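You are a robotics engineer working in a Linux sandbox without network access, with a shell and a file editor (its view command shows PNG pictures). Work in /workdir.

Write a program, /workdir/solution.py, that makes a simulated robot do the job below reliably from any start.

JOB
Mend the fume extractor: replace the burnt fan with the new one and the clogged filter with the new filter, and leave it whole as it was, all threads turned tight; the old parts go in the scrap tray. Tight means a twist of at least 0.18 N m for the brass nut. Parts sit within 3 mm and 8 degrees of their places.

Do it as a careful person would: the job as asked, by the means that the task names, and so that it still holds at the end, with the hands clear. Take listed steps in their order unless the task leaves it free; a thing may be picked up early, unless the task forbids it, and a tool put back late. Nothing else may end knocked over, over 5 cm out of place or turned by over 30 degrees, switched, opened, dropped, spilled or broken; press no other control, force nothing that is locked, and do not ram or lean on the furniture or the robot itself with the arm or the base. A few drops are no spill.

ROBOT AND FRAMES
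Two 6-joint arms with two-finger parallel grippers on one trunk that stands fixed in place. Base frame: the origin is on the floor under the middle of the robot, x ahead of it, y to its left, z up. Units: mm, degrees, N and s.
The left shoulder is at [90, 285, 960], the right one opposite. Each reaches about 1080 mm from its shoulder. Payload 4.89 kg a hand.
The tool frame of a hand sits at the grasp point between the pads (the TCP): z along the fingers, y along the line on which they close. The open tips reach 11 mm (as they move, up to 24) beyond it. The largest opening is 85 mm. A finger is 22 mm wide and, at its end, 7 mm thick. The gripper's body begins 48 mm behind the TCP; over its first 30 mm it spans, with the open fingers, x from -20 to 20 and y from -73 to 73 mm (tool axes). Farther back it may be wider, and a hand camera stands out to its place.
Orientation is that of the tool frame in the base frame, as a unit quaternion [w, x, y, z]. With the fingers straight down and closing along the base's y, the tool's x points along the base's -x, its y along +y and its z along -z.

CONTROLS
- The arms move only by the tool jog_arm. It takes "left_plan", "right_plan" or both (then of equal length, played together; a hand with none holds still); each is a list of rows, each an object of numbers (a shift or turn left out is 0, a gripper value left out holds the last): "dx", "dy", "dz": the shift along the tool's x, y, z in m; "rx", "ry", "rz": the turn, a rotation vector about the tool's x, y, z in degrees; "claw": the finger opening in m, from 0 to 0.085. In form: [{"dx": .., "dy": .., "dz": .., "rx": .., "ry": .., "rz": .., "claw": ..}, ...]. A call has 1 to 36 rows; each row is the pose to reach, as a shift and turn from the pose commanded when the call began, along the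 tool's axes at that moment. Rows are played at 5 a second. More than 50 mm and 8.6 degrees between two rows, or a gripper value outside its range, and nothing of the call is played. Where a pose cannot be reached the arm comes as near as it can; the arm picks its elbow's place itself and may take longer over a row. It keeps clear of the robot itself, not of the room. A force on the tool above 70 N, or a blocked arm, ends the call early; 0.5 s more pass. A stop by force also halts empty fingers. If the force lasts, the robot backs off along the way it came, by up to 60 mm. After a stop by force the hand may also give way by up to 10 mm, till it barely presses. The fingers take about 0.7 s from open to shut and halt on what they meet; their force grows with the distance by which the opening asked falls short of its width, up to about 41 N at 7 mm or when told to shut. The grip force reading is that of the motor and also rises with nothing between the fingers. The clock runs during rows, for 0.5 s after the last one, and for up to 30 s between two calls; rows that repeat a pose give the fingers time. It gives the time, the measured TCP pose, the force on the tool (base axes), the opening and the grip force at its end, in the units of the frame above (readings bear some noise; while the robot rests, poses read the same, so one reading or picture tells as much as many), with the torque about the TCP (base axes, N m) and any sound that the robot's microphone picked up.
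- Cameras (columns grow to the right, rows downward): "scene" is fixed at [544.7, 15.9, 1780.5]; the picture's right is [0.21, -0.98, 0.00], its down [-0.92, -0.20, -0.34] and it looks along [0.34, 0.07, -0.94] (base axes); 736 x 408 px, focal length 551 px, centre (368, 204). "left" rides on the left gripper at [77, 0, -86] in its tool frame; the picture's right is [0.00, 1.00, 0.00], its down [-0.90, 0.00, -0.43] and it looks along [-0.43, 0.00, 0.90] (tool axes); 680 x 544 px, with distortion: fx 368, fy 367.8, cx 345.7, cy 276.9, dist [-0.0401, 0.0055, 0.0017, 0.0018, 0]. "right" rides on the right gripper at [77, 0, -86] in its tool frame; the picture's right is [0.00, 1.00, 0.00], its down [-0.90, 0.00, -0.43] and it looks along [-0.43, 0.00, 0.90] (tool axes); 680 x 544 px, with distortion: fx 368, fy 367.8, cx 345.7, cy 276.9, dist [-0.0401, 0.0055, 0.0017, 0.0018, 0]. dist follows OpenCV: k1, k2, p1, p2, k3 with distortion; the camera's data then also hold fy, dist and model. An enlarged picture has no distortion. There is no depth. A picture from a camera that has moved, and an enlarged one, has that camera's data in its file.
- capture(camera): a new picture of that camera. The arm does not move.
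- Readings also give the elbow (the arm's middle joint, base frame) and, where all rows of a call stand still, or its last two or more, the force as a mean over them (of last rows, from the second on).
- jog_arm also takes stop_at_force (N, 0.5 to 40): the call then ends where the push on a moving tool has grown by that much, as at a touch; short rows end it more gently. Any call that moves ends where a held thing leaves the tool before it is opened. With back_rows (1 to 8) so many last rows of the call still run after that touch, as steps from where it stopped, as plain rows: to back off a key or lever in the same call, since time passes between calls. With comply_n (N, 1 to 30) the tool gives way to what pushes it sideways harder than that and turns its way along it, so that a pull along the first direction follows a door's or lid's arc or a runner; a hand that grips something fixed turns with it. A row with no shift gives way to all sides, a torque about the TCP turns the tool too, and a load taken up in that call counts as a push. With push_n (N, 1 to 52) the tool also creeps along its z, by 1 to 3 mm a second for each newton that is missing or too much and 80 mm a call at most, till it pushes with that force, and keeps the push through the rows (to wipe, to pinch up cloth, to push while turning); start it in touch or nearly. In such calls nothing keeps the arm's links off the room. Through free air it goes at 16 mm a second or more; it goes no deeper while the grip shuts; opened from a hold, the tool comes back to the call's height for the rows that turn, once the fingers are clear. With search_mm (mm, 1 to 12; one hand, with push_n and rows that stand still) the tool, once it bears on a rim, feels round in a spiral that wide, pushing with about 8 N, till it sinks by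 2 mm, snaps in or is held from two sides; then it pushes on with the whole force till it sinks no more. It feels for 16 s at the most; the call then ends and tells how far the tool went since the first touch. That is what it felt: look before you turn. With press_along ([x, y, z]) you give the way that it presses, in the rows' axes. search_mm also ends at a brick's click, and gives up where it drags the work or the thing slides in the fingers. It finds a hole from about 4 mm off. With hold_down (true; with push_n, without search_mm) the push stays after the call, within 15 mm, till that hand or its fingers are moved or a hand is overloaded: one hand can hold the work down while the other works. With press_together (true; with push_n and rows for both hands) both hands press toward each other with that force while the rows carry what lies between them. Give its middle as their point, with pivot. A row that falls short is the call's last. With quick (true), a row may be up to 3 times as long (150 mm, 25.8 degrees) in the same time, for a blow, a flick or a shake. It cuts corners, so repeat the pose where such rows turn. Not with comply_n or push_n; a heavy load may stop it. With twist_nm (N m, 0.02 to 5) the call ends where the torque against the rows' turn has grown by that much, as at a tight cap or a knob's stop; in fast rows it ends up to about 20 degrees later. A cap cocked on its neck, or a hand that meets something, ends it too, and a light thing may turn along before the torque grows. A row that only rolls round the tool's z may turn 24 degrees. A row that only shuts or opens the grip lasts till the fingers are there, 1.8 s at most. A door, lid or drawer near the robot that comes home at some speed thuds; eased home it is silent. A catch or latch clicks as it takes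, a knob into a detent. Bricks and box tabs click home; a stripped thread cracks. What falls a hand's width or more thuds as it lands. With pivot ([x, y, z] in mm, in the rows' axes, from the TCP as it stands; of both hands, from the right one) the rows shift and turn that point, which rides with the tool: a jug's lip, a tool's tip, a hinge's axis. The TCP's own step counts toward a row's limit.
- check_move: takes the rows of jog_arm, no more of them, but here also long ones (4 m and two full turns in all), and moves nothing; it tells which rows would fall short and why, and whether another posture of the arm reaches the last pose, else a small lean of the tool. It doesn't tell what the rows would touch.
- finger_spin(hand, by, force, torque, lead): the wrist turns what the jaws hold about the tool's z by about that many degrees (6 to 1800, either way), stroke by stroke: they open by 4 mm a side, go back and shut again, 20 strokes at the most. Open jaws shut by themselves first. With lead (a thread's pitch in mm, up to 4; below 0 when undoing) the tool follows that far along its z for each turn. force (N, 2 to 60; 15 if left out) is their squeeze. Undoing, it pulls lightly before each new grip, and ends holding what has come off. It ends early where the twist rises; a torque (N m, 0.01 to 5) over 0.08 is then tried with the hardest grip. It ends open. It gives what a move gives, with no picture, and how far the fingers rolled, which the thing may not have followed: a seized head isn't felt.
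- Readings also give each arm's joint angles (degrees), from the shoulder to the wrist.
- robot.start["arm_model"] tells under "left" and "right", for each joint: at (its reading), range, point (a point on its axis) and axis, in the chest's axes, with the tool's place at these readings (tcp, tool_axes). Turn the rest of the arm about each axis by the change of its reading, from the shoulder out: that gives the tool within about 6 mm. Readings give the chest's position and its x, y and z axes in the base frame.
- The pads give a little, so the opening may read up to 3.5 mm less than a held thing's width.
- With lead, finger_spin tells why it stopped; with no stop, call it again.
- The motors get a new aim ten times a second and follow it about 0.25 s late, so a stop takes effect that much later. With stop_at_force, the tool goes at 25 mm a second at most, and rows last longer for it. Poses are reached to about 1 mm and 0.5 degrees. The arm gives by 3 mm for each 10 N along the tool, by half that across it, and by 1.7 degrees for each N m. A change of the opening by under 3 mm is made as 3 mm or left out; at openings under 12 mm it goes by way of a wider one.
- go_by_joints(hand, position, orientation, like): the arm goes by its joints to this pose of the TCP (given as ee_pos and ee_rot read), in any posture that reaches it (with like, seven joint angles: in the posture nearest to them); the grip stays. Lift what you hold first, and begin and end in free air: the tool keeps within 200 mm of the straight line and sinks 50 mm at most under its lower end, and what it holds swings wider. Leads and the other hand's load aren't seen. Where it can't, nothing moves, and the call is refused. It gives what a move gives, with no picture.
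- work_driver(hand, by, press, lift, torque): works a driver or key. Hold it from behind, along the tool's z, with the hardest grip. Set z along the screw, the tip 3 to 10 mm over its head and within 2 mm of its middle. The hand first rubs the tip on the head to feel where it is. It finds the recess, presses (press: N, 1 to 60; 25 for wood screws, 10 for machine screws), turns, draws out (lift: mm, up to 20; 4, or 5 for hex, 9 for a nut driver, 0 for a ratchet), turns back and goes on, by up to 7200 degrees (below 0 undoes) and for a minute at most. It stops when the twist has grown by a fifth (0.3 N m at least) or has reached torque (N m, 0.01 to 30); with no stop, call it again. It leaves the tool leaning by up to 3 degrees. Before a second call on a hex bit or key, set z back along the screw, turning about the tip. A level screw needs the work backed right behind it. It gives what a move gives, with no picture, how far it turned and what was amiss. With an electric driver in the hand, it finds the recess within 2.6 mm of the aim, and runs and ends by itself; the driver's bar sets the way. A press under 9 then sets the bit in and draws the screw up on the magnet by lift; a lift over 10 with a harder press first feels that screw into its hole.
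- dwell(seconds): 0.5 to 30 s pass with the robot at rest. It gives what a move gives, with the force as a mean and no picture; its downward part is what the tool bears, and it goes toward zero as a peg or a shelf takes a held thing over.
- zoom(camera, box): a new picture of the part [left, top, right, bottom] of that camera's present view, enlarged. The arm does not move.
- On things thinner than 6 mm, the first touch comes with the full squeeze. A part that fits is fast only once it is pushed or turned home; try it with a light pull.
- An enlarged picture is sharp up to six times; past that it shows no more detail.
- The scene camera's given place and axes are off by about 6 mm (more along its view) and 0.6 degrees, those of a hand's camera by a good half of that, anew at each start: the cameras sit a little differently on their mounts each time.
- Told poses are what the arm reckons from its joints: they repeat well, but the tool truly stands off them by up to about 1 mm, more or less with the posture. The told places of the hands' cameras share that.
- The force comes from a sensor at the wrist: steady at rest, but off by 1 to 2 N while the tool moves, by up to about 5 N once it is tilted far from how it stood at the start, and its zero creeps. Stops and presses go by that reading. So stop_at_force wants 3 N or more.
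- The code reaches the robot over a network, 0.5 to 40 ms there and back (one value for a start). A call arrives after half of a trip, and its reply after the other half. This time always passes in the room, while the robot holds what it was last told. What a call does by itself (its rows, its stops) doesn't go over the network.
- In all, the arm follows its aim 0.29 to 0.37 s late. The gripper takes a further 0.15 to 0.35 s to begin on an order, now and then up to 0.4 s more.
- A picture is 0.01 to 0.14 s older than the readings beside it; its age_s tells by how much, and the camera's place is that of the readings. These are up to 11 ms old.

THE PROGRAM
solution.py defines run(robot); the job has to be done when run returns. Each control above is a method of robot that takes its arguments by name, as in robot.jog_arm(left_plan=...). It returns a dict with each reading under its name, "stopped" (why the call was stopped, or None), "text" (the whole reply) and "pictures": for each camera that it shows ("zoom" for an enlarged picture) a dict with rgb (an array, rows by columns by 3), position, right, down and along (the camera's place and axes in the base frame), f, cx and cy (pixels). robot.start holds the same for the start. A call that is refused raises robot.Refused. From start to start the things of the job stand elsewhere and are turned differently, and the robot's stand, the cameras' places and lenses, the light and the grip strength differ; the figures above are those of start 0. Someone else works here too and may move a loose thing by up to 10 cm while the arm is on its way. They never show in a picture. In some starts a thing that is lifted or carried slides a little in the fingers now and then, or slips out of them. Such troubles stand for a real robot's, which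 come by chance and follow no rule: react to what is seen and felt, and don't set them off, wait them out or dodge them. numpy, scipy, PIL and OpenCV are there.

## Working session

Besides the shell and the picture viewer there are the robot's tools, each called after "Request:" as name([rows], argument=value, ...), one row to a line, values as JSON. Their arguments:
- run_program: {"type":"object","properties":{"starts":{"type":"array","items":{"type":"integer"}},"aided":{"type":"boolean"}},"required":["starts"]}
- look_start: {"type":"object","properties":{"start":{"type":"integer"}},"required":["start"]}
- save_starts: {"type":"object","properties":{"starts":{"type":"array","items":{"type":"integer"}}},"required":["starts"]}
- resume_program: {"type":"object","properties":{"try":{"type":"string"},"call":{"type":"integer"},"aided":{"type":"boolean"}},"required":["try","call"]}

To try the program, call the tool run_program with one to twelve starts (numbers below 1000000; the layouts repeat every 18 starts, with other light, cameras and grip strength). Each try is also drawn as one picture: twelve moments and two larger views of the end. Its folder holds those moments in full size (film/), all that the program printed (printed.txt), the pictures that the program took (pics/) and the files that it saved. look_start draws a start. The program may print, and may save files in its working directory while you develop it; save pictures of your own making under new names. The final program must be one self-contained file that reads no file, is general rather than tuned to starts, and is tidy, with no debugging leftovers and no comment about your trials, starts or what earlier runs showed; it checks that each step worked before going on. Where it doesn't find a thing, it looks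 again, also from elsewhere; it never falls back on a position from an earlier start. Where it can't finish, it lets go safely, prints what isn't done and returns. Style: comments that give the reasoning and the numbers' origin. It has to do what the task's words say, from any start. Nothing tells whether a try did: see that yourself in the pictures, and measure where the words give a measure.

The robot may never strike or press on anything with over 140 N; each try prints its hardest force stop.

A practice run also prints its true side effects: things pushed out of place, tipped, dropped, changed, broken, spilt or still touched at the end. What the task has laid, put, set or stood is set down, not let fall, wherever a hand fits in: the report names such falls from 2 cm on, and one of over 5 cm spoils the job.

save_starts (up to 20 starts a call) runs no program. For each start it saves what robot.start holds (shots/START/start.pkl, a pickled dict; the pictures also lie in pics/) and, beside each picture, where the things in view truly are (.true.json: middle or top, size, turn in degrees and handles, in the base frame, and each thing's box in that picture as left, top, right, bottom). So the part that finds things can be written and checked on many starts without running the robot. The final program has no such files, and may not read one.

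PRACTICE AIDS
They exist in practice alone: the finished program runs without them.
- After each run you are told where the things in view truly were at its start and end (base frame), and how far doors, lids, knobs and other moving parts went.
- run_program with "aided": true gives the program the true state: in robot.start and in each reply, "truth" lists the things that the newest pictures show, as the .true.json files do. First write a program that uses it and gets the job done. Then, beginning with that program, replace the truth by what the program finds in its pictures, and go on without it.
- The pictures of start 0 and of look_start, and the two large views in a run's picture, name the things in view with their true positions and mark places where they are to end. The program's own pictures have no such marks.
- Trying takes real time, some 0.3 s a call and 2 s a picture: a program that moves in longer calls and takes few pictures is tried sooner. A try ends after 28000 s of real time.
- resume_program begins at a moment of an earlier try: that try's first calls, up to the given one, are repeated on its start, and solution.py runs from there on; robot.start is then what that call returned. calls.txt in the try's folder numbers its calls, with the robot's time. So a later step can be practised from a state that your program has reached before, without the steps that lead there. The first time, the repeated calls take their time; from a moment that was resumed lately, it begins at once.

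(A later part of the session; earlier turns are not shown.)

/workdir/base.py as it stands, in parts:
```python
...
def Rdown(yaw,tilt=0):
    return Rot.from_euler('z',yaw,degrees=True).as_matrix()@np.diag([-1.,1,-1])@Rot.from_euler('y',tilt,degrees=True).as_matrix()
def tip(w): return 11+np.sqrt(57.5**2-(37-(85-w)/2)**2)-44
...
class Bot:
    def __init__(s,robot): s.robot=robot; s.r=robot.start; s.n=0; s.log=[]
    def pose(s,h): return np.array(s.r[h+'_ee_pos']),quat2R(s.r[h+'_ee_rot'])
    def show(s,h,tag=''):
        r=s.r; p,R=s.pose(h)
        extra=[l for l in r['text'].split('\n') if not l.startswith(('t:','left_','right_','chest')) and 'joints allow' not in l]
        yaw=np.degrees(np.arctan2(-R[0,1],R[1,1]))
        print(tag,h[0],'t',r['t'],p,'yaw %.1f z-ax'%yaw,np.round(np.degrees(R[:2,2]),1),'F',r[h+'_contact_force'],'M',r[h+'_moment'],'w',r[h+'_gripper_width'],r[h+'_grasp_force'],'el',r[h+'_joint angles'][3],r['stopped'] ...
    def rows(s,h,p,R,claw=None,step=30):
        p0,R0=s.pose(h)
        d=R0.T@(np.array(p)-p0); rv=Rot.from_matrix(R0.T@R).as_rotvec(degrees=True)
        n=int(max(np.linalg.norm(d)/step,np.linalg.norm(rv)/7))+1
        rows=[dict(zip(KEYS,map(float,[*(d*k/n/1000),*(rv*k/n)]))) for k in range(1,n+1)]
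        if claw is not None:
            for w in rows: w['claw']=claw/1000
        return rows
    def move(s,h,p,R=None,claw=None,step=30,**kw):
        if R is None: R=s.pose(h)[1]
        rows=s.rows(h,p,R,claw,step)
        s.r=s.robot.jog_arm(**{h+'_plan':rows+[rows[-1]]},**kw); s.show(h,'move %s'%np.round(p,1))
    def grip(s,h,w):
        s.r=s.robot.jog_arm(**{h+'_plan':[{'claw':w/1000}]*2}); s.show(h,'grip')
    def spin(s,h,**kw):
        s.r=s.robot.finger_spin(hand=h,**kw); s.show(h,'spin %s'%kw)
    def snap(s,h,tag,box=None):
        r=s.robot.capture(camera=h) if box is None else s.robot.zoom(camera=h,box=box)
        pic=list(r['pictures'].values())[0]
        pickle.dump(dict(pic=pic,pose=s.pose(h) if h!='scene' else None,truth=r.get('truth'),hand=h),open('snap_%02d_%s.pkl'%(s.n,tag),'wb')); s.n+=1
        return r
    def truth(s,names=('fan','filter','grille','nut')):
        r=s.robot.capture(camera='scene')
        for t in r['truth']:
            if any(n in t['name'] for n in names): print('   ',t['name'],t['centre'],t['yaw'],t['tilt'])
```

```bash
cd /workdir; python3 - <<'EOF'
s=open('base.py').read()
s=s.replace("s.n=0; s.log=[]","s.n=0; s.cmd={h:s.pose(h) for h in ('left','right')}")
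s=s.replace("        p0,R0=s.pose(h)\n","        p0,R0=s.cmd[h]\n")
s=s.replace("if R is None: R=s.pose(h)[1]","if R is None: R=s.cmd[h][1]")
s=s.replace("s.show(h,'move %s'%np.round(p,1))","s.show(h,'move %s'%np.round(p,1))\n        s.cmd[h]=(np.array(p,float),R) if not s.r['stopped'] and 'out of reach' not in s.r['text'] and 'push_n' not in kw else s.pose(h)")
s=s.replace("s.show(h,'spin %s'%kw)","s.show(h,'spin %s'%kw); s.cmd[h]=s.pose(h)")
s=s.replace("rows+[rows[-1]]}","rows+[rows[-1]]*3}")
s=s.replace("pose=s.pose(h) if h!='scene' else None","pose=s.pose(h) if h!='scene' else None,w=s.r.get(h+'_gripper_width')")
s+='''
    def zoom_at(s,h,tag,pt,size):
        pic=s.robot.start['pictures'].get(h) if h=='scene' else None
        if h=='scene':
            C=np.array([173.6,-684.5,1133.4]); A=s.sceneA; f,cx,cy=560.5,368,204; W,H=736,408
        else:
            p,R=s.pose(h); C=p+R@[77,0,-86]; A=np.array([[0,1,0],[-.9017,0,-.4325],[-.4325,0,.9017]])@R.T; f,cx,cy=368,345.7,276.9; W,H=680,544
        q=A@(np.array(pt)-C); u,v=cx+f*q[0]/q[2],cy+f*q[1]/q[2]; a=f*size/2/q[2]
        return s.snap(h,tag,[int(max(0,u-a)),int(max(0,v-a*H/W)),int(min(W,u+a)),int(min(H,v+a*H/W))])
'''
open('base.py','w').write(s)
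EOF
cat base.py - > solution.py <<'EOF'
def run(robot):
    b=Bot(robot)
    h='right'
    p,R=b.pose(h)
    b.move(h,p+[0,0,25],step=8)
    b.move(h,[817,-95,930],Rdown(0))
    b.snap(h,'nutheld'); b.zoom_at(h,'nutheldz',[817,-95,915],50)
    b.move(h,[710,-140,930],Rdown(0))
    b.move(h,[710,-140,800],Rdown(0))
    b.move(h,[710,-140,785],Rdown(0),step=4,stop_at_force=4)
    b.grip(h,40)
    b.move(h,[710,-140,850],Rdown(0))
    b.snap(h,'nutmat'); b.zoom_at(h,'nutmatz',[710,-140,770],60)
    b.move(h,[817,-5,930],Rdown(0))
    b.snap(h,'stud'); b.zoom_at(h,'studz',[817,-95,865],40)
    b.move(h,[817,-5,885.5],Rdown(0),step=10,stop_at_force=8)
    for i in range(5):
        b.spin(h,by=-1800,force=30,lead=-1.0)
        if b.r['stopped']: break
    p,R=b.pose(h)
    b.move(h,p+[0,0,25],step=8)
    b.move(h,[817,-5,930],Rdown(0))
    b.move(h,[710,-90,930],Rdown(0))
    b.move(h,[710,-90,800],Rdown(0))
    b.move(h,[710,-90,785],Rdown(0),step=4,stop_at_force=4)
    b.grip(h,40)
    b.move(h,[710,-90,900],Rdown(0))
    def lift(name,top,zt,w,yaw=90):
        b.move(h,[817,-50,920],Rdown(yaw),claw=w+16)
        b.snap(h,name+'_above'); b.zoom_at(h,name+'_abovez',[817,-50,top],150)
        b.move(h,[817,-50,zt+tip(w)],step=10,stop_at_force=8)
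        b.grip(h,0)
        b.snap(h,name+'_grip')
        b.move(h,[817,-50,905],step=6,stop_at_force=20)
        b.snap(h,name+'_held')
    def put(xy,z,w,yaw):
        b.move(h,[*xy,905],Rdown(yaw))
        b.move(h,[*xy,z+8],Rdown(yaw))
        b.move(h,[*xy,z-5],step=4,stop_at_force=4)
        b.grip(h,w+12)
        b.move(h,[*xy,905])
    lift('grille',858,850,56)
    put([700,-230],764+tip(56),56,90)
    lift('clogged',848,837,56)
    put([837,-360],771+tip(56),56,90)
    lift('duct',832,822,56)
    put([700,-360],766+tip(56),56,90)
    b.snap(h,'ductmat')
    lift('burnt',818,804,50)
    put([837,-260],772+tip(50),50,90)
    b.snap(h,'tray')
    b.move(h,[817,-50,900],Rdown(90),claw=85)
    b.snap(h,'bare'); b.zoom_at(h,'barez',[817,-50,815],110); b.zoom_at(h,'barez',[817,-50,800],70)
    b.snap('scene','bare',[335,200,455,305])
    b.move(h,[817,-50,900],Rdown(0))
    b.snap(h,'bare'); b.zoom_at(h,'barez',[817,-50,830],150); b.zoom_at(h,'barez',[817,-95,860],40)
    b.truth()
EOF
```

```text
(no output)
```

Request:
resume_program(try="004_start1", call=28, aided=true)

```text
start 1: the program ran to its end; ended at 568 s after 89 calls; force stops 0; side effects: none; picture: runs/005_start1/film.png
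truly, at the start (base frame, mm): new fan middle [706.0, 200.0, 772.0], turned -132.0 degrees; fan duct middle [817.0, -50.0, 825.0], turned -90.0 degrees; new filter middle [827.0, 155.0, 770.0], turned 122.0 degrees; intake grille middle [817.0, -50.0, 853.0], turned -90.0 degrees; brass nut middle [817.0, -5.0, 866.0], turned -90.0 degrees; brass nut middle [817.0, -95.0, 866.0], turned -90.0 degrees; burnt fan middle [817.0, -50.0, 808.0], turned -90.0 degrees; clogged filter middle [817.0, -50.0, 840.0], turned -90.0 degrees; scrap top [837.0, -320.0, 766.0], turned -90.0 degrees
truly, at the end (base frame, mm): new fan middle [706.0, 200.0, 772.0], turned -132.0 degrees; fan duct middle [700.0, -360.0, 769.0], turned -90.0 degrees; new filter middle [827.0, 155.0, 770.0], turned 122.0 degrees; intake grille middle [700.0, -230.0, 767.0], turned -90.0 degrees; brass nut middle [710.0, -90.0, 769.0], turned -92.0 degrees; brass nut middle [710.0, -139.0, 769.0], turned -91.0 degrees; burnt fan middle [837.0, -260.0, 776.0], turned -90.0 degrees; clogged filter middle [837.0, -360.0, 774.0], turned -90.0 degrees; scrap top [837.0, -320.0, 766.0], turned -90.0 degrees; extractor case middle [817.0, -50.0, 816.0], turned -90.0 degrees; project board middle [782.0, -50.0, 756.0], turned -90.0 degrees; rechargeable battery middle [937.0, 129.0, 778.0], turned 95.0 degrees; rechargeable battery middle [973.0, 129.0, 778.0], turned -16.0 degrees; rechargeable battery middle [937.0, 165.0, 778.0], turned 58.0 degrees; large steel washer middle [1028.0, -152.0, 752.0], turned -90.0 degrees; battery rack middle [955.0, 165.0, 761.0], turned -90.0 degrees
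truly, parts that move: blue press top turns from 0 (shut) to 20 (open) degrees: 0 at the start, 0 to 0 on the way, 0 at the end
] yaw 90.2 z-ax [ 0. -0.] F [-0.2, 0.6, 0.6] M [-0.07, -0.03, 0.03] w 67.7 0.1 el 98.6 None []
move [ 700 -360  905] r t 534.7 [ 699.8 -360.2  905. ] yaw 90.0 z-ax [ 0. -0.] F [0.5, 0.3, -0.2] M [-0.02, 0.08, -0.01] w 67.7 0.0 el 93.4 None []
move [817 -50 920] r t 538.4 [817.3 -50.2 919.8] yaw 90.2 z-ax [ 0. -0.] F [-0.3, 0.5, 0.2] M [-0.06, -0.06, 0.01] w 67.7 0.1 el 43.5 None []
move [817.  -50.  825.1] r t 543.6 [817.2 -50.4 825.2] yaw 90.2 z-ax [ 0. -0.] F [0.0, 0.5, 0.2] M [-0.05, 0.0, 0.0] w 67.7 0.1 el 50.3 None []
grip r t 545.8 [817.3 -50.4 825.3] yaw 90.2 z-ax [ 0. -0.] F [0.1, 0.4, 0.3] M [-0.04, 0.0, 0.01] w 50.0 42.7 el 50.3 None []
move [817 -50 905] r t 550.4 [817.2 -50.4 904.7] yaw 90.2 z-ax [ 0. -0.] F [0.0, 0.2, -0.8] M [-0.02, -0.02, 0.0] w 50.0 42.2 el 44.9 None []
move [ 837 -260  905] r t 553.3 [ 836.8 -260.2  904.9] yaw 90.0 z-ax [ 0. -0.] F [-0.5, 0.9, 0.2] M [-0.13, -0.06, 0.0] w 50.0 42.7 el 60.2 None []
move [ 837.  -260.   801.1] r t 555.4 [ 837.2 -260.2  801.3] yaw 90.2 z-ax [ 0. -0.] F [0.2, 0.5, 0.0] M [-0.07, 0.03, 0.02] w 50.0 42.6 el 65.6 None []
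move [ 837.  -260.   788.1] r t 557.0 [ 837.6 -260.   793.2] yaw 90.2 z-ax [ 0. -0.] F [-0.3, 0.3, 1.2] M [-0.01, -0.04, 0.01] w 50.0 42.6 el 65.7 stopped in row 5 (right hand): the force on the tool changed by as much as was asked; the commanded pose now lies on the row's line, as far along as the tool got ["stopped in row 5 (right hand): the force on the tool changed by as much as was asked; the commanded pose now lies on the row's line, as far along as the tool got"]
grip r t 558.5 [ 837.6 -260.   793.2] yaw 90.2 z-ax [ 0. -0.] F [-0.2, 0.3, 0.3] M [-0.03, -0.03, 0.01] w 61.5 0.1 el 65.7 None []
move [ 837 -260  905] r t 560.6 [ 837.7 -259.9  904.9] yaw 90.2 z-ax [ 0. -0.] F [0.2, 0.0, 0.1] M [0.0, 0.02, 0.01] w 61.5 0.1 el 60.1 None []
move [817 -50 900] r t 563.6 [817.7 -50.3 899.8] yaw 90.0 z-ax [ 0. -0.] F [-0.1, -0.1, 0.1] M [0.04, -0.01, 0.01] w 85.3 0.1 el 45.1 None []
move [817 -50 900] r t 567.6 [817.4 -50.  900.1] yaw -0.1 z-ax [ 0.2 -0.1] F [-0.2, -0.2, -0.3] M [0.02, -0.01, 0.02] w 85.3 0.0 el 45.2 None []
    new fan [706.0, 200.0, 772.0] -132.0 0
    fan duct [700.0, -360.0, 769.0] -90.0 0
    new filter [827.0, 155.0, 770.0] 122.0 0
    intake grille [700.0, -230.0, 767.0] -90.0 0
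    brass nut [710.0, -90.0, 769.0] -92.0 0
    brass nut [710.0, -139.0, 769.0] -91.0 0
    burnt fan [837.0, -260.0, 776.0] -90.0 0
    clogged filter [837.0, -360.0, 774.0] -90.0 0
```

```bash
cd /workdir; d=runs/005_start1; grep -E "^grip|spin|stopped" $d/printed.txt | cut -c1-190 | sed 's/stopped in row.*/STOP/'; ls $d/*.pkl | xargs -n1 basename | tr '\n' ' '
cat > psheet.py <<'EOF'
import sys, numpy as np, pickle
from PIL import Image, ImageDraw
out=sys.argv[1]; cols=int(sys.argv[2]); fs=sys.argv[3:]
ims=[Image.fromarray(pickle.load(open(f,'rb'))['pic']['rgb']) for f in fs]
w=max(i.width for i in ims); h=max(i.height for i in ims)
rows=(len(ims)+cols-1)//cols
S=Image.new('RGB',(w*cols,h*rows))
for k,(i,f) in enumerate(zip(ims,fs)):
    ImageDraw.Draw(i).text((3,3),'/'.join(f.split('/')[-2:]),fill=(255,255,0))
    S.paste(i,(k%cols*w,k//cols*h))
if S.width>1700: S=S.resize((1700,int(S.height*1700/S.width)),Image.LANCZOS)
S.save(out)
EOF
python3 psheet.py view/a.png 3 $d/*nutheldz* $d/*nutmatz* $d/*studz* $d/*grille_abovez* $d/*grille_grip* $d/*grille_held* $d/*clogged_abovez* $d/*duct_abovez* $d/*duct_held*
python3 psheet.py view/b.png 3 $d/*burnt_abovez* $d/*burnt_held* $d/*tray* $d/*bare*
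```

```text
move [ 710 -140  785] r t 235.4 [ 710.5 -139.9  789.7] yaw 0.2 z-ax [0.1 0.1] F [0.2, 0.0, 0.5] M [0.0, 0.0, 0.02] w 25.8 43.1 el 85.7 STOP
grip r t 236.7 [ 710.4 -139.9  789.7] yaw 0.2 z-ax [0.1 0.1] F [-0.3, -0.1, -0.2] M [0.0, -0.05, 0.02] w 39.4 0.2 el 85.7 None []
spin {'by': -1800, 'force': 30, 'lead': -1.0} r t 316.0 [817.5  -5.7 888.6] yaw 170.0 z-ax [ 0.4 -0.4] F [0.1, -0.4, 0.0] M [0.05, 0.04, 0.0] w 38.8 0.0 el 38.8 None ['fingers rolled: -890.0
spin {'by': -1800, 'force': 30, 'lead': -1.0} r t 381.8 [817.3  -6.1 891.7] yaw 169.3 z-ax [0.3 0.5] F [0.5, 0.3, -0.1] M [-0.04, 0.07, 0.01] w 38.8 0.0 el 39.1 None ['fingers rolled: -720.0
spin {'by': -1800, 'force': 30, 'lead': -1.0} r t 445.2 [817.2  -6.3 898.5] yaw 169.1 z-ax [-0.  -0.1] F [-0.2, 0.2, -0.4] M [-0.02, -0.02, 0.03] w 25.8 42.8 el 37.3 it has come off its thre
move [710 -90 785] r t 459.7 [710.1 -90.  791.2] yaw 0.1 z-ax [ 0.1 -0.1] F [0.2, 0.1, 1.0] M [-0.01, 0.03, 0.02] w 25.8 42.3 el 81.2 STOP
grip r t 461.2 [710.1 -90.  791.2] yaw 0.1 z-ax [ 0.1 -0.1] F [0.2, 0.0, 0.0] M [0.01, 0.04, 0.02] w 39.4 0.0 el 81.2 None []
grip r t 473.0 [817.4 -50.1 869.8] yaw 90.1 z-ax [-0.1 -0.1] F [0.3, 0.2, 0.2] M [-0.02, 0.06, 0.02] w 56.1 42.5 el 47.4 None []
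move [ 700.  -230.   778.9] r t 482.3 [ 700.3 -230.1  783.4] yaw 90.1 z-ax [-0.1 -0.2] F [0.0, 0.6, 1.3] M [0.05, 0.04, 0.02] w 56.1 42.3 el 93.8 STOP
grip r t 483.9 [ 700.3 -230.   783.4] yaw 90.1 z-ax [-0.1 -0.1] F [0.1, 0.7, 0.4] M [-0.08, 0.01, 0.02] w 67.7 0.1 el 93.8 None []
grip r t 495.4 [816.5 -50.4 857.1] yaw 90.2 z-ax [0.2 0. ] F [-0.1, 0.0, 0.1] M [0.0, 0.0, 0.0] w 56.1 42.6 el 48.8 None []
move [ 837.  -360.   785.9] r t 505.8 [ 837.4 -359.9  790.7] yaw 90.2 z-ax [0.2 0. ] F [-0.3, 0.4, 0.7] M [-0.03, -0.08, 0.03] w 56.1 42.7 el 69.5 STOP
grip r t 507.3 [ 837.4 -359.9  790.7] yaw 90.2 z-ax [0.2 0. ] F [-0.5, 0.5, 0.5] M [-0.05, -0.08, 0.02] w 67.7 0.1 el 69.4 None []
grip r t 519.8 [817.6 -50.2 842.2] yaw 90.2 z-ax [0.2 0. ] F [0.1, 0.4, 0.2] M [-0.05, 0.03, 0.03] w 56.1 42.7 el 49.4 None []
move [ 700.  -360.   780.9] r t 531.0 [ 700.4 -359.6  785.7] yaw 90.2 z-ax [ 0. -0.] F [0.3, 0.7, 1.5] M [-0.02, 0.04, 0.01] w 56.1 42.6 el 98.6 STOP
grip r t 532.6 [ 700.4 -359.6  785.7] yaw 90.2 z-ax [ 0. -0.] F [-0.2, 0.6, 0.6] M [-0.07, -0.03, 0.03] w 67.7 0.1 el 98.6 None []
grip r t 545.8 [817.3 -50.4 825.3] yaw 90.2 z-ax [ 0. -0.] F [0.1, 0.4, 0.3] M [-0.04, 0.0, 0.01] w 50.0 42.7 el 50.3 None []
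move [ 837.  -260.   788.1] r t 557.0 [ 837.6 -260.   793.2] yaw 90.2 z-ax [ 0. -0.] F [-0.3, 0.3, 1.2] M [-0.01, -0.04, 0.01] w 50.0 42.6 el 65.7 STOP
grip r t 558.5 [ 837.6 -260.   793.2] yaw 90.2 z-ax [ 0. -0.] F [-0.2, 0.3, 0.3] M [-0.03, -0.03, 0.01] w 61.5 0.1 el 65.7 None []
snap_00_nutheld.pkl snap_01_nutheldz.pkl snap_02_nutmat.pkl snap_03_nutmatz.pkl snap_04_stud.pkl snap_05_studz.pkl snap_06_grille_above.pkl snap_07_grille_abovez.pkl snap_08_grille_grip.pkl snap_09_grille_held.pkl snap_10_clogged_above.pkl snap_11_clogged_abovez.pkl snap_12_clogged_grip.pkl snap_13_clogged_held.pkl snap_14_duct_above.pkl snap_15_duct_abovez.pkl snap_16_duct_grip.pkl snap_17_duct_held.pkl snap_18_ductmat.pkl snap_19_burnt_above.pkl snap_20_burnt_abovez.pkl snap_21_burnt_grip.pkl snap_22_burnt_held.pkl snap_23_tray.pkl snap_24_bare.pkl snap_25_barez.pkl snap_26_barez.pkl snap_27_bare.pkl snap_28_bare.pkl snap_29_barez.pkl snap_30_barez.pkl 
```

View /workdir/view/a.png

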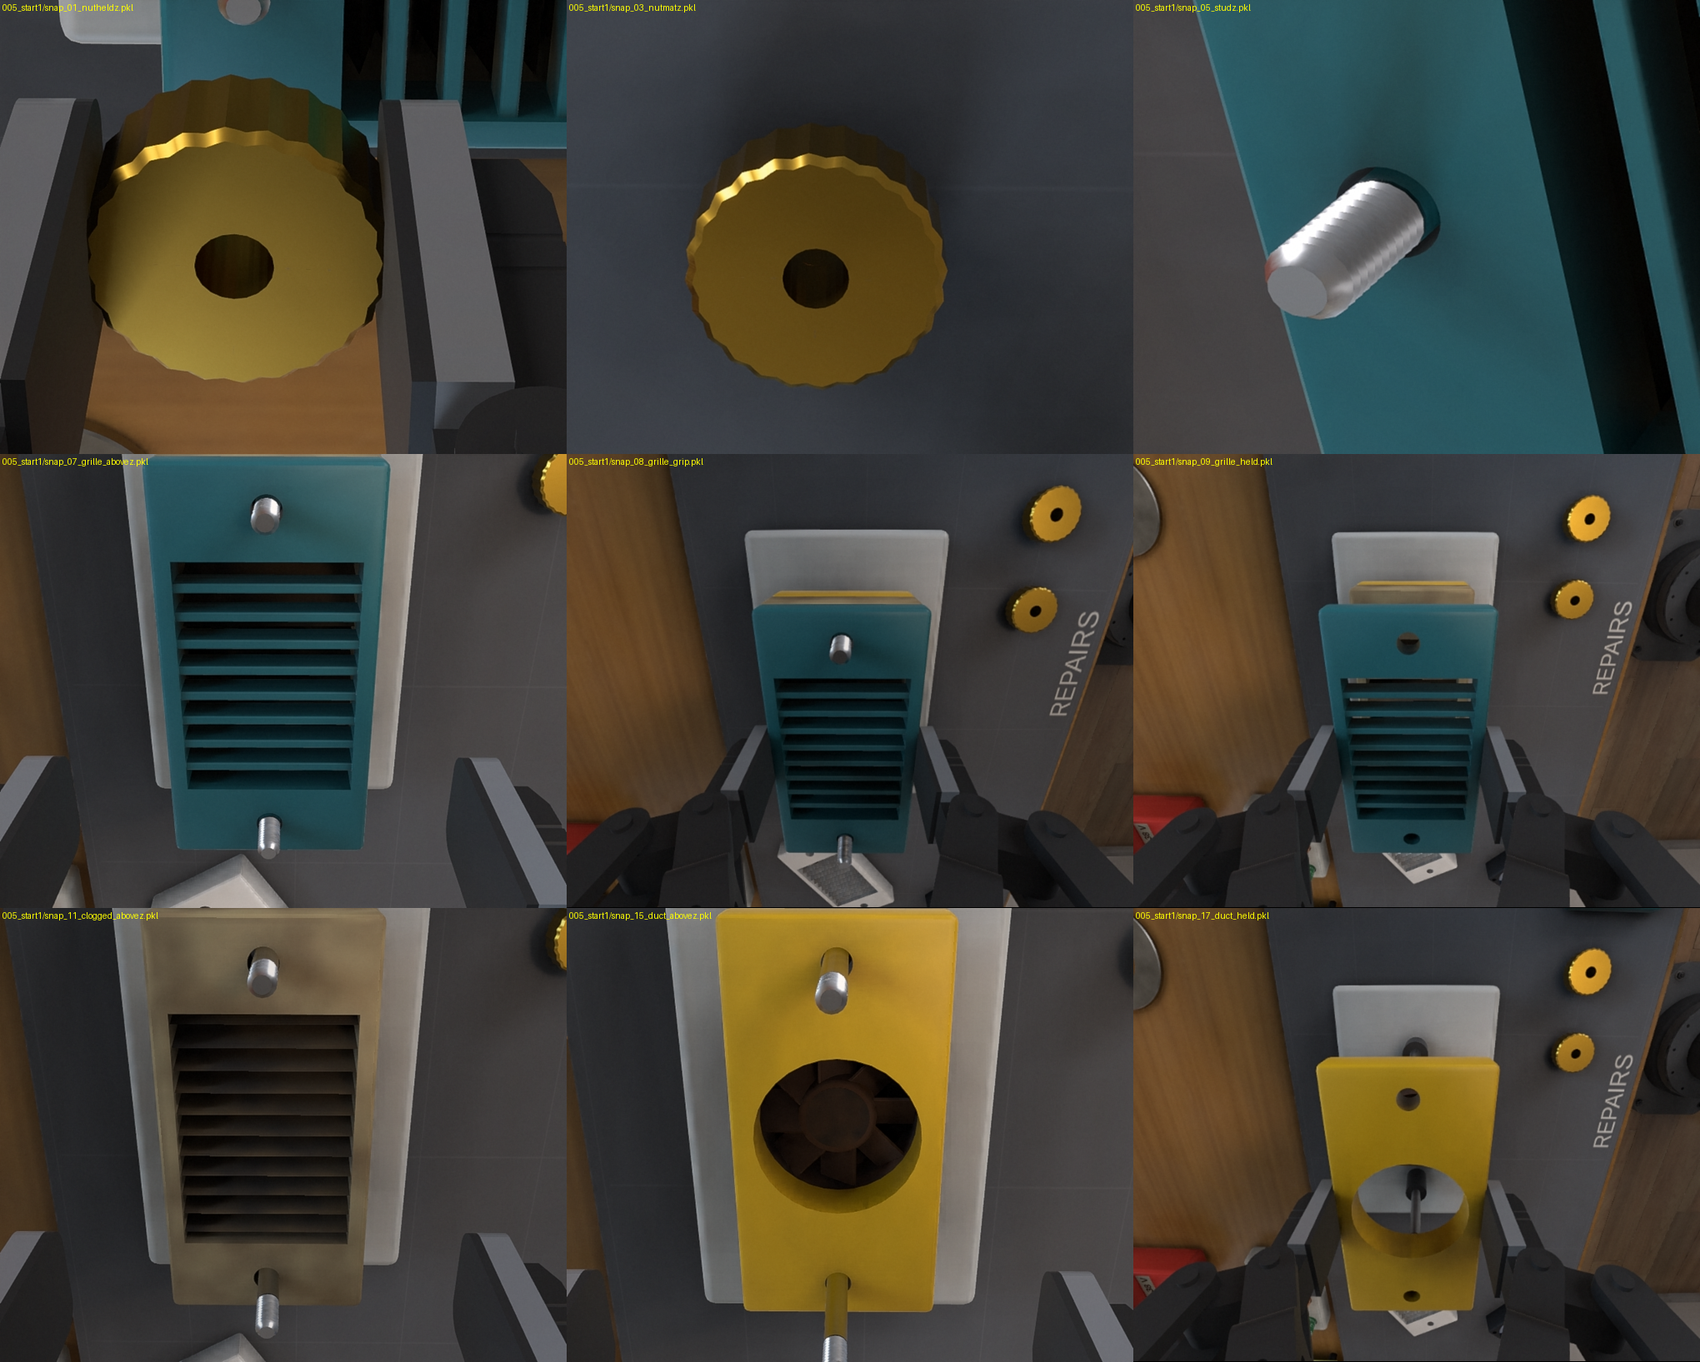

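View /workdir/view/b.png

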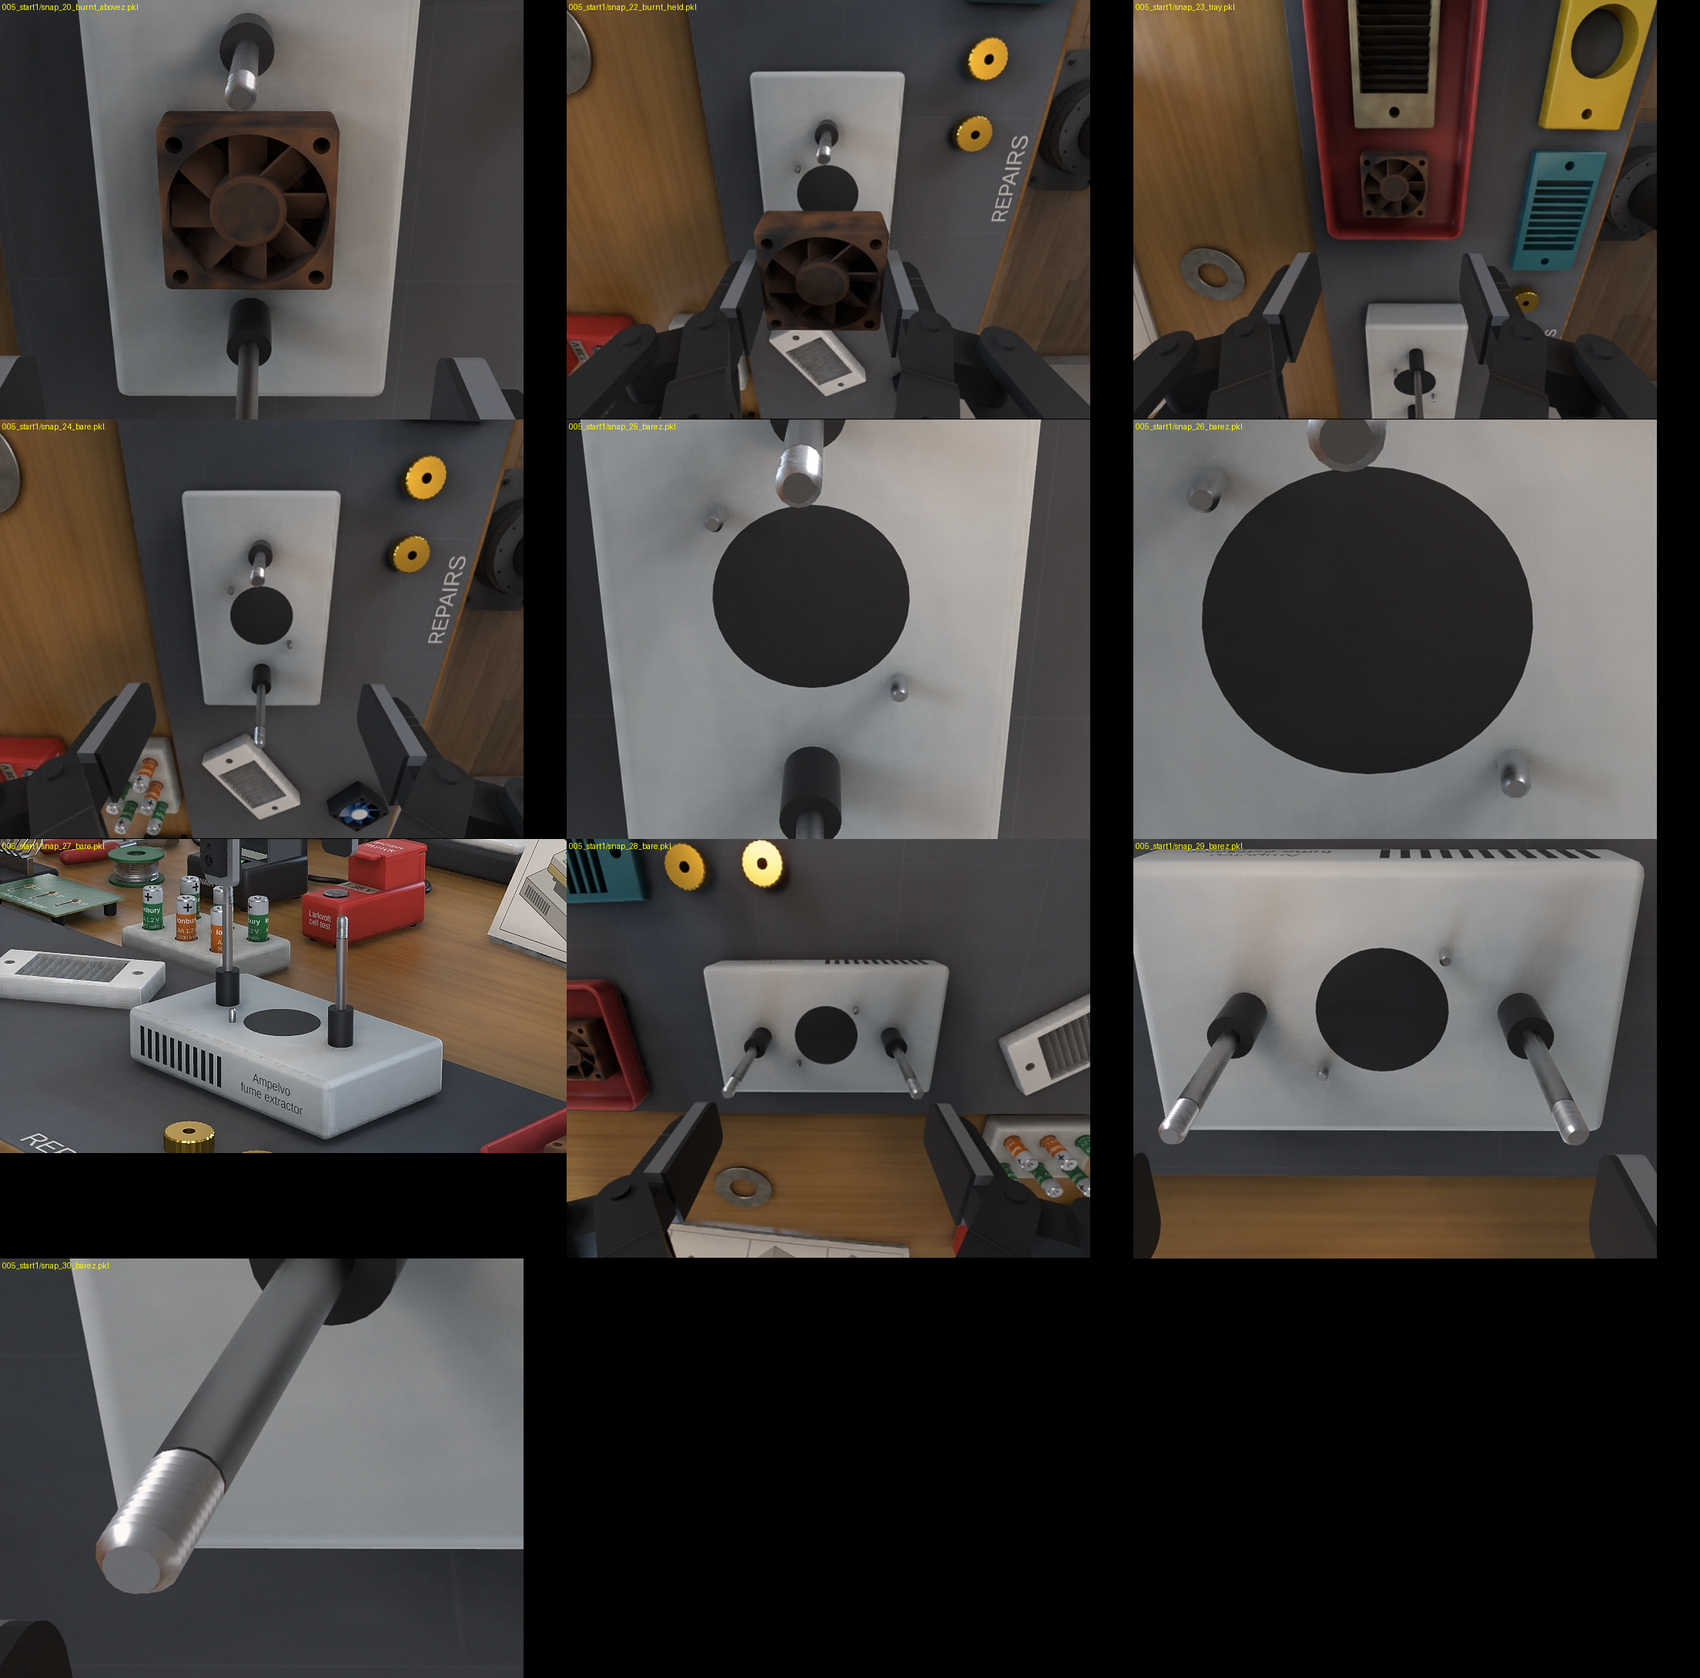

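```bash
cd /workdir; tail -1 runs/005_start1/calls.txt; sed -i "s/r\['stopped'\],extra)/(r['stopped'] or '')[:40],[e[:110] for e in extra if 'commanded pose now' not in e])/" base.py
cat base.py - > solution.py <<'EOF'
def run(robot):
    b=Bot(robot)
    h='right'
    b.move(h,[600,-350,1000],Rdown(0))
    h='left'
    b.move(h,[706,200,860],Rdown(-42),claw=68)
    b.snap(h,'fan'); b.zoom_at(h,'fanz',[706,200,775],100)
    b.move(h,[706,200,768+tip(50)],step=10,stop_at_force=8)
    b.grip(h,0)
    b.move(h,[706,200,860])
    b.snap(h,'fanheld'); b.zoom_at(h,'fanheldz',[706,200,850],90)
    b.move(h,[706,100,905],Rdown(-90))
    b.move(h,[817,-50,905],Rdown(-90))
    b.move(h,[817,-50,840],step=10,stop_at_force=8)
    b.snap(h,'fanabove')
    b.move(h,[817,-50,804+tip(50)-4],step=2,stop_at_force=6)
    b.grip(h,62)
    b.move(h,[817,-50,900])
    b.truth(('new fan',))
    b.move(h,[827,155,880],Rdown(-58),claw=72)
    b.snap(h,'filter'); b.zoom_at(h,'filterz',[827,155,775],150)
    b.move(h,[827,155,766+tip(56)],step=10,stop_at_force=8)
    b.grip(h,0)
    b.move(h,[827,155,850])
    b.snap(h,'filterheld')
    h='right'
    def put(src,z0,z1):
        b.move(h,[*src,905],Rdown(90),claw=72)
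        b.move(h,[*src,z0+tip(56)],step=10,stop_at_force=8)
        b.grip(h,0)
        b.move(h,[*src,905])
        b.move(h,[817,-50,905])
        b.move(h,[817,-50,z1+tip(56)-4],step=3,stop_at_force=8)
        b.grip(h,68)
        b.move(h,[817,-50,905])
    b.move('left',[760,250,905])
    put([700,-360],766,822)
    b.move('right',[700,-300,905])
    h='left'
    b.move(h,[817,-50,905],Rdown(-90))
    b.move(h,[817,-50,836+tip(56)-4],step=3,stop_at_force=8)
    b.grip(h,68)
    b.move(h,[817,-50,905])
    b.move(h,[650,300,1000],Rdown(0))
    h='right'
    put([700,-230],764,850)
    b.truth()
    b.move(h,[710,-90,850],Rdown(0),claw=40)
    b.move(h,[710,-90,765+24],step=10,stop_at_force=8)
    b.grip(h,0)
    b.move(h,[710,-90,905])
    b.move(h,[817,-95,905])
    b.move(h,[817,-95,880],step=2,stop_at_force=5)
    b.truth(('nut',))
    for i in range(6):
        b.spin(h,by=1800,force=15,lead=1.0,torque=0.3)
        b.truth(('nut',))
        if b.r['stopped']: break
    print(b.r['text'])
EOF
```

```text
117 567.8 s capture
```

Request:
resume_program(try="005_start1", call=117, aided=true)

```text
start 1: the program ran to its end; ended at 876 s after 61 calls; force stops 0; side effects: fx nut1 is still touched; picture: runs/006_start1/film.png
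truly, at the start (base frame, mm): new fan middle [706.0, 200.0, 772.0], turned -132.0 degrees; fan duct middle [817.0, -50.0, 825.0], turned -90.0 degrees; new filter middle [827.0, 155.0, 770.0], turned 122.0 degrees; intake grille middle [817.0, -50.0, 853.0], turned -90.0 degrees; brass nut middle [817.0, -5.0, 866.0], turned -90.0 degrees; brass nut middle [817.0, -95.0, 866.0], turned -90.0 degrees; burnt fan middle [817.0, -50.0, 808.0], turned -90.0 degrees; clogged filter middle [817.0, -50.0, 840.0], turned -90.0 degrees; scrap top [837.0, -320.0, 766.0], turned -90.0 degrees
truly, at the end (base frame, mm): new fan middle [817.0, -50.0, 808.0], turned 180.0 degrees; fan duct middle [817.0, -50.0, 825.0], turned -90.0 degrees; new filter middle [817.0, -50.0, 840.0], turned 90.0 degrees; intake grille middle [817.0, -50.0, 853.0], turned -90.0 degrees; brass nut middle [816.0, -96.0, 866.0], turned -103.0 degrees; brass nut middle [710.0, -139.0, 769.0], turned -91.0 degrees; burnt fan middle [837.0, -260.0, 776.0], turned -90.0 degrees; clogged filter middle [837.0, -360.0, 774.0], turned -90.0 degrees; scrap top [837.0, -320.0, 766.0], turned -90.0 degrees; extractor case middle [816.0, -51.0, 816.0], turned -90.0 degrees; project board middle [782.0, -50.0, 756.0], turned -90.0 degrees; scrap tray middle [837.0, -320.0, 774.0], turned -90.0 degrees; large steel washer middle [1028.0, -152.0, 752.0], turned -90.0 degrees; rechargeable battery middle [937.0, 129.0, 778.0], turned 95.0 degrees; rechargeable battery middle [973.0, 129.0, 778.0], turned -16.0 degrees; rechargeable battery middle [937.0, 165.0, 778.0], turned 58.0 degrees
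truly, parts that move: blue press top turns from 0 (shut) to 20 (open) degrees: 0 at the start, 0 to 0 on the way, 0 at the end
 81.4  []
grip r t 689.4 [710.1 -89.9 789. ] yaw 0.2 z-ax [0.2 0.2] F [0.0, 0.6, 0.2] M [-0.05, -0.01, -0.02] w 25.8 42.9 el 81.4  []
move [710 -90 905] r t 691.5 [709.9 -90.2 904.2] yaw 0.2 z-ax [0.2 0.2] F [0.1, 0.7, -0.5] M [-0.09, 0.01, 0.0] w 25.8 43.0 el 76.3  []
move [817 -95 905] r t 693.6 [816.5 -95.  904.7] yaw 0.2 z-ax [0.2 0.2] F [-0.4, 0.4, -0.7] M [-0.04, -0.06, 0.0] w 25.8 43.1 el 51.7  []
move [817 -95 880] r t 695.6 [817.5 -95.3 896.8] yaw 0.2 z-ax [0.1 0.1] F [-0.9, -0.4, -0.4] M [-0.1, -0.01, -0.01] w 25.8 43.2 el 52.0 stopped in row 7 (right hand): the force []
    brass nut [817.0, -95.0, 877.0] -92.0 1
    brass nut [710.0, -139.0, 769.0] -91.0 0
spin {'by': 1800, 'force': 15, 'lead': 1.0, 'torque': 0.3} r t 762.4 [817.  -95.6 896.5] yaw -139.8 z-ax [-0.2 -0.9] F [-0.1, 0.5, 0.1] M [-0.06, -0.02, 0.01] w 38.4 0.1 el 51.4  ['fingers rolled: 1040.0', 'strokes: 7']
    brass nut [817.0, -95.0, 869.0] -52.0 0
    brass nut [710.0, -139.0, 769.0] -91.0 0
spin {'by': 1800, 'force': 15, 'lead': 1.0, 'torque': 0.3} r t 829.3 [816.2 -96.3 895.3] yaw -140.0 z-ax [-0.2 -0.4] F [0.3, 0.8, 0.6] M [-0.08, 0.06, 0.01] w 38.4 0.0 el 51.8  ['fingers rolled: 900.0', 'strokes: 6']
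    brass nut [816.0, -95.0, 867.0] 126.0 0
    brass nut [710.0, -139.0, 769.0] -91.0 0
spin {'by': 1800, 'force': 15, 'lead': 1.0, 'torque': 0.3} r t 876.0 [816.4 -96.2 898.1] yaw 0.5 z-ax [-0.1 -0.7] F [-0.1, 0.4, 0.4] M [-0.04, -0.01, 0.0] w 0.0 34.3 el 51.4 the grip shut on nothing ['fingers rolled: 200.0', 'strokes: 3', 'stopped: the grip shut on nothing']
    brass nut [816.0, -96.0, 866.0] -103.0 0
    brass nut [710.0, -139.0, 769.0] -91.0 0
t: 876.0
left_ee_pos: [651.0, 299.6, 1002.0]
left_ee_rot: [-0.001, 0.002, 1.0, 0.004]
left_contact_force: [-1.2, 0.6, -0.2]
left_mean force: [-1.12, 0.54, -0.3]
left_moment: [-0.08, -0.17, 0.02]
left_gripper_width: 67.7
left_grasp_force: 0.0
left_joint angles: [-1.2, 16.0, 0.0, 92.4, 108.3, 90.4, -1.3]
left_elbow: [176.9, 415.0, 1368.0]
right_ee_pos: [816.4, -96.2, 898.1]
right_ee_rot: [-0.001, -0.004, 1.0, -0.006]
right_contact_force: [-0.1, 0.4, 0.4]
right_mean force: [0.0, 0.45, 0.68]
right_moment: [-0.04, -0.01, 0.0]
right_gripper_width: 0.0
right_grasp_force: 34.3
right_joint angles: [14.0, 51.2, 0.0, 51.4, 102.3, 90.7, 13.6]
right_elbow: [380.0, -333.0, 1225.9]
chest position: [-0.0, 0.1, 959.9]
chest axes: [[1.0, 0.0, 0.0], [0.0, 1.0, 0.0], [0.0, 0.0, 1.0]]
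fingers rolled: 200.0
strokes: 3
stopped: the grip shut on nothing
```

```bash
cd /workdir; d=runs/006_start1; grep -E "stopped in|^    " $d/printed.txt | head -14| cut -c1-170; grep -n finger_spin $d/calls.txt;  python3 psheet.py view/a.png 2 $d/*fanz* $d/*fanheldz* $d/*fanabove* $d/*filterz*; python3 -c "
import pickle,numpy as np
from scipy.spatial.transform import Rotation as Rot
for i in range(0,18,3):
    d=pickle.load(open(f'shots/{i}/start.pkl','rb'))
    for h in ('left','right'):
        p=d['pictures'][h]; q=d[h+'_ee_rot']; R=Rot.from_quat([*q[1:],q[0]]).as_matrix()
        print(i,h,np.round(R.T@(p['position']-d[h+'_ee_pos']),1),np.round(R.T@p['along'],3),p['f'],p['cx'],p['cy'],p['dist'],p['rgb'].shape)
"
```

```text
move [817.  -50.  821.1] l t 595.8 [816.5 -49.8 825.2] yaw -89.8 z-ax [ 0.1 -0.2] F [-1.2, -0.2, 0.3] M [-0.06, -0.08, 0.02] w 50.0 42.2 el 31.2 stopped in row 11 (left h
    new fan [817.0, -50.0, 808.0] -180.0 0
move [817.  -50.  837.9] r t 637.5 [817.7 -50.3 842. ] yaw 90.2 z-ax [-0.2  0.4] F [0.4, 0.7, 0.3] M [-0.07, 0.01, 0.01] w 56.1 43.0 el 49.2 stopped in row 25 (right hand
move [817.  -50.  851.9] l t 650.4 [816.9 -50.5 883.3] yaw -89.8 z-ax [ 0.3 -0.2] F [-1.8, 0.8, 1.0] M [-0.15, -0.16, 0.02] w 56.1 42.2 el 25.4 stopped in row 11 (left ha
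move [817.  -50.  865.9] r t 676.8 [816.9 -49.4 870.9] yaw 90.1 z-ax [0.2 0. ] F [-0.3, 0.9, 0.9] M [-0.11, -0.06, 0.0] w 56.1 42.6 el 47.8 stopped in row 16 (right hand)
    new fan [817.0, -50.0, 808.0] -180.0 0
    fan duct [817.0, -50.0, 825.0] -90.0 0
    new filter [816.0, -51.0, 840.0] 90.0 0
    intake grille [817.0, -50.0, 853.0] -90.0 0
    brass nut [710.0, -90.0, 769.0] -92.0 0
    brass nut [710.0, -139.0, 769.0] -91.0 0
    burnt fan [837.0, -260.0, 776.0] -90.0 0
    clogged filter [837.0, -360.0, 774.0] -90.0 0
move [817 -95 880] r t 695.6 [817.5 -95.3 896.8] yaw 0.2 z-ax [0.1 0.1] F [-0.9, -0.4, -0.4] M [-0.1, -0.01, -0.01] w 25.8 43.2 el 52.0 stopped in row 7 (right hand): the
16:16 46.9 s finger_spin
19:19 86.5 s finger_spin
22:22 157.2 s finger_spin
25:25 220.8 s finger_spin
44:44 316.0 s finger_spin
45:45 381.8 s finger_spin
46:46 445.2 s finger_spin
173:173 762.4 s finger_spin
175:175 829.3 s finger_spin
177:177 876.0 s finger_spin
0 left [ 76.6  -0.4 -86.4] [-0.432 -0.002  0.902] 368.0 345.7 276.9 [-0.0401  0.0055  0.0017  0.0018  0.    ] (544, 680, 3)
0 right [ 77.1   0.7 -86.1] [-0.432 -0.002  0.902] 368.0 345.7 276.9 [-0.0401  0.0055  0.0017  0.0018  0.    ] (544, 680, 3)
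3 left [ 76.5  -0.1 -86.6] [-0.43   0.     0.903] 368.0 345.7 276.9 [-0.0401  0.0055  0.0017  0.0018  0.    ] (544, 680, 3)
3 right [ 77.2   0.6 -86.5] [-0.43   0.     0.903] 368.0 345.7 276.9 [-0.0401  0.0055  0.0017  0.0018  0.    ] (544, 680, 3)
6 left [ 77.3   0.  -86.6] [-0.431 -0.001  0.903] 368.0 345.7 276.9 [-0.0401  0.0055  0.0017  0.0018  0.    ] (544, 680, 3)
6 right [ 76.4   0.1 -86.4] [-0.43  -0.002  0.903] 368.0 345.7 276.9 [-0.0401  0.0055  0.0017  0.0018  0.    ] (544, 680, 3)
9 left [ 76.9  -0.3 -86.4] [-0.43   0.     0.903] 368.0 345.7 276.9 [-0.0401  0.0055  0.0017  0.0018  0.    ] (544, 680, 3)
9 right [ 76.5  -0.2 -85.8] [-0.431 -0.     0.903] 368.0 345.7 276.9 [-0.0401  0.0055  0.0017  0.0018  0.    ] (544, 680, 3)
12 left [ 76.4   0.4 -86.7] [-0.43   0.     0.903] 368.0 345.7 276.9 [-0.0401  0.0055  0.0017  0.0018  0.    ] (544, 680, 3)
12 right [ 77.7  -0.2 -86. ] [-0.431 -0.     0.903] 368.0 345.7 276.9 [-0.0401  0.0055  0.0017  0.0018  0.    ] (544, 680, 3)
15 left [ 77.1   0.  -86.6] [-0.43  -0.002  0.903] 368.0 345.7 276.9 [-0.0401  0.0055  0.0017  0.0018  0.    ] (544, 680, 3)
15 right [ 76.   -0.5 -86.4] [-0.43  -0.002  0.903] 368.0 345.7 276.9 [-0.0401  0.0055  0.0017  0.0018  0.    ] (544, 680, 3)
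```

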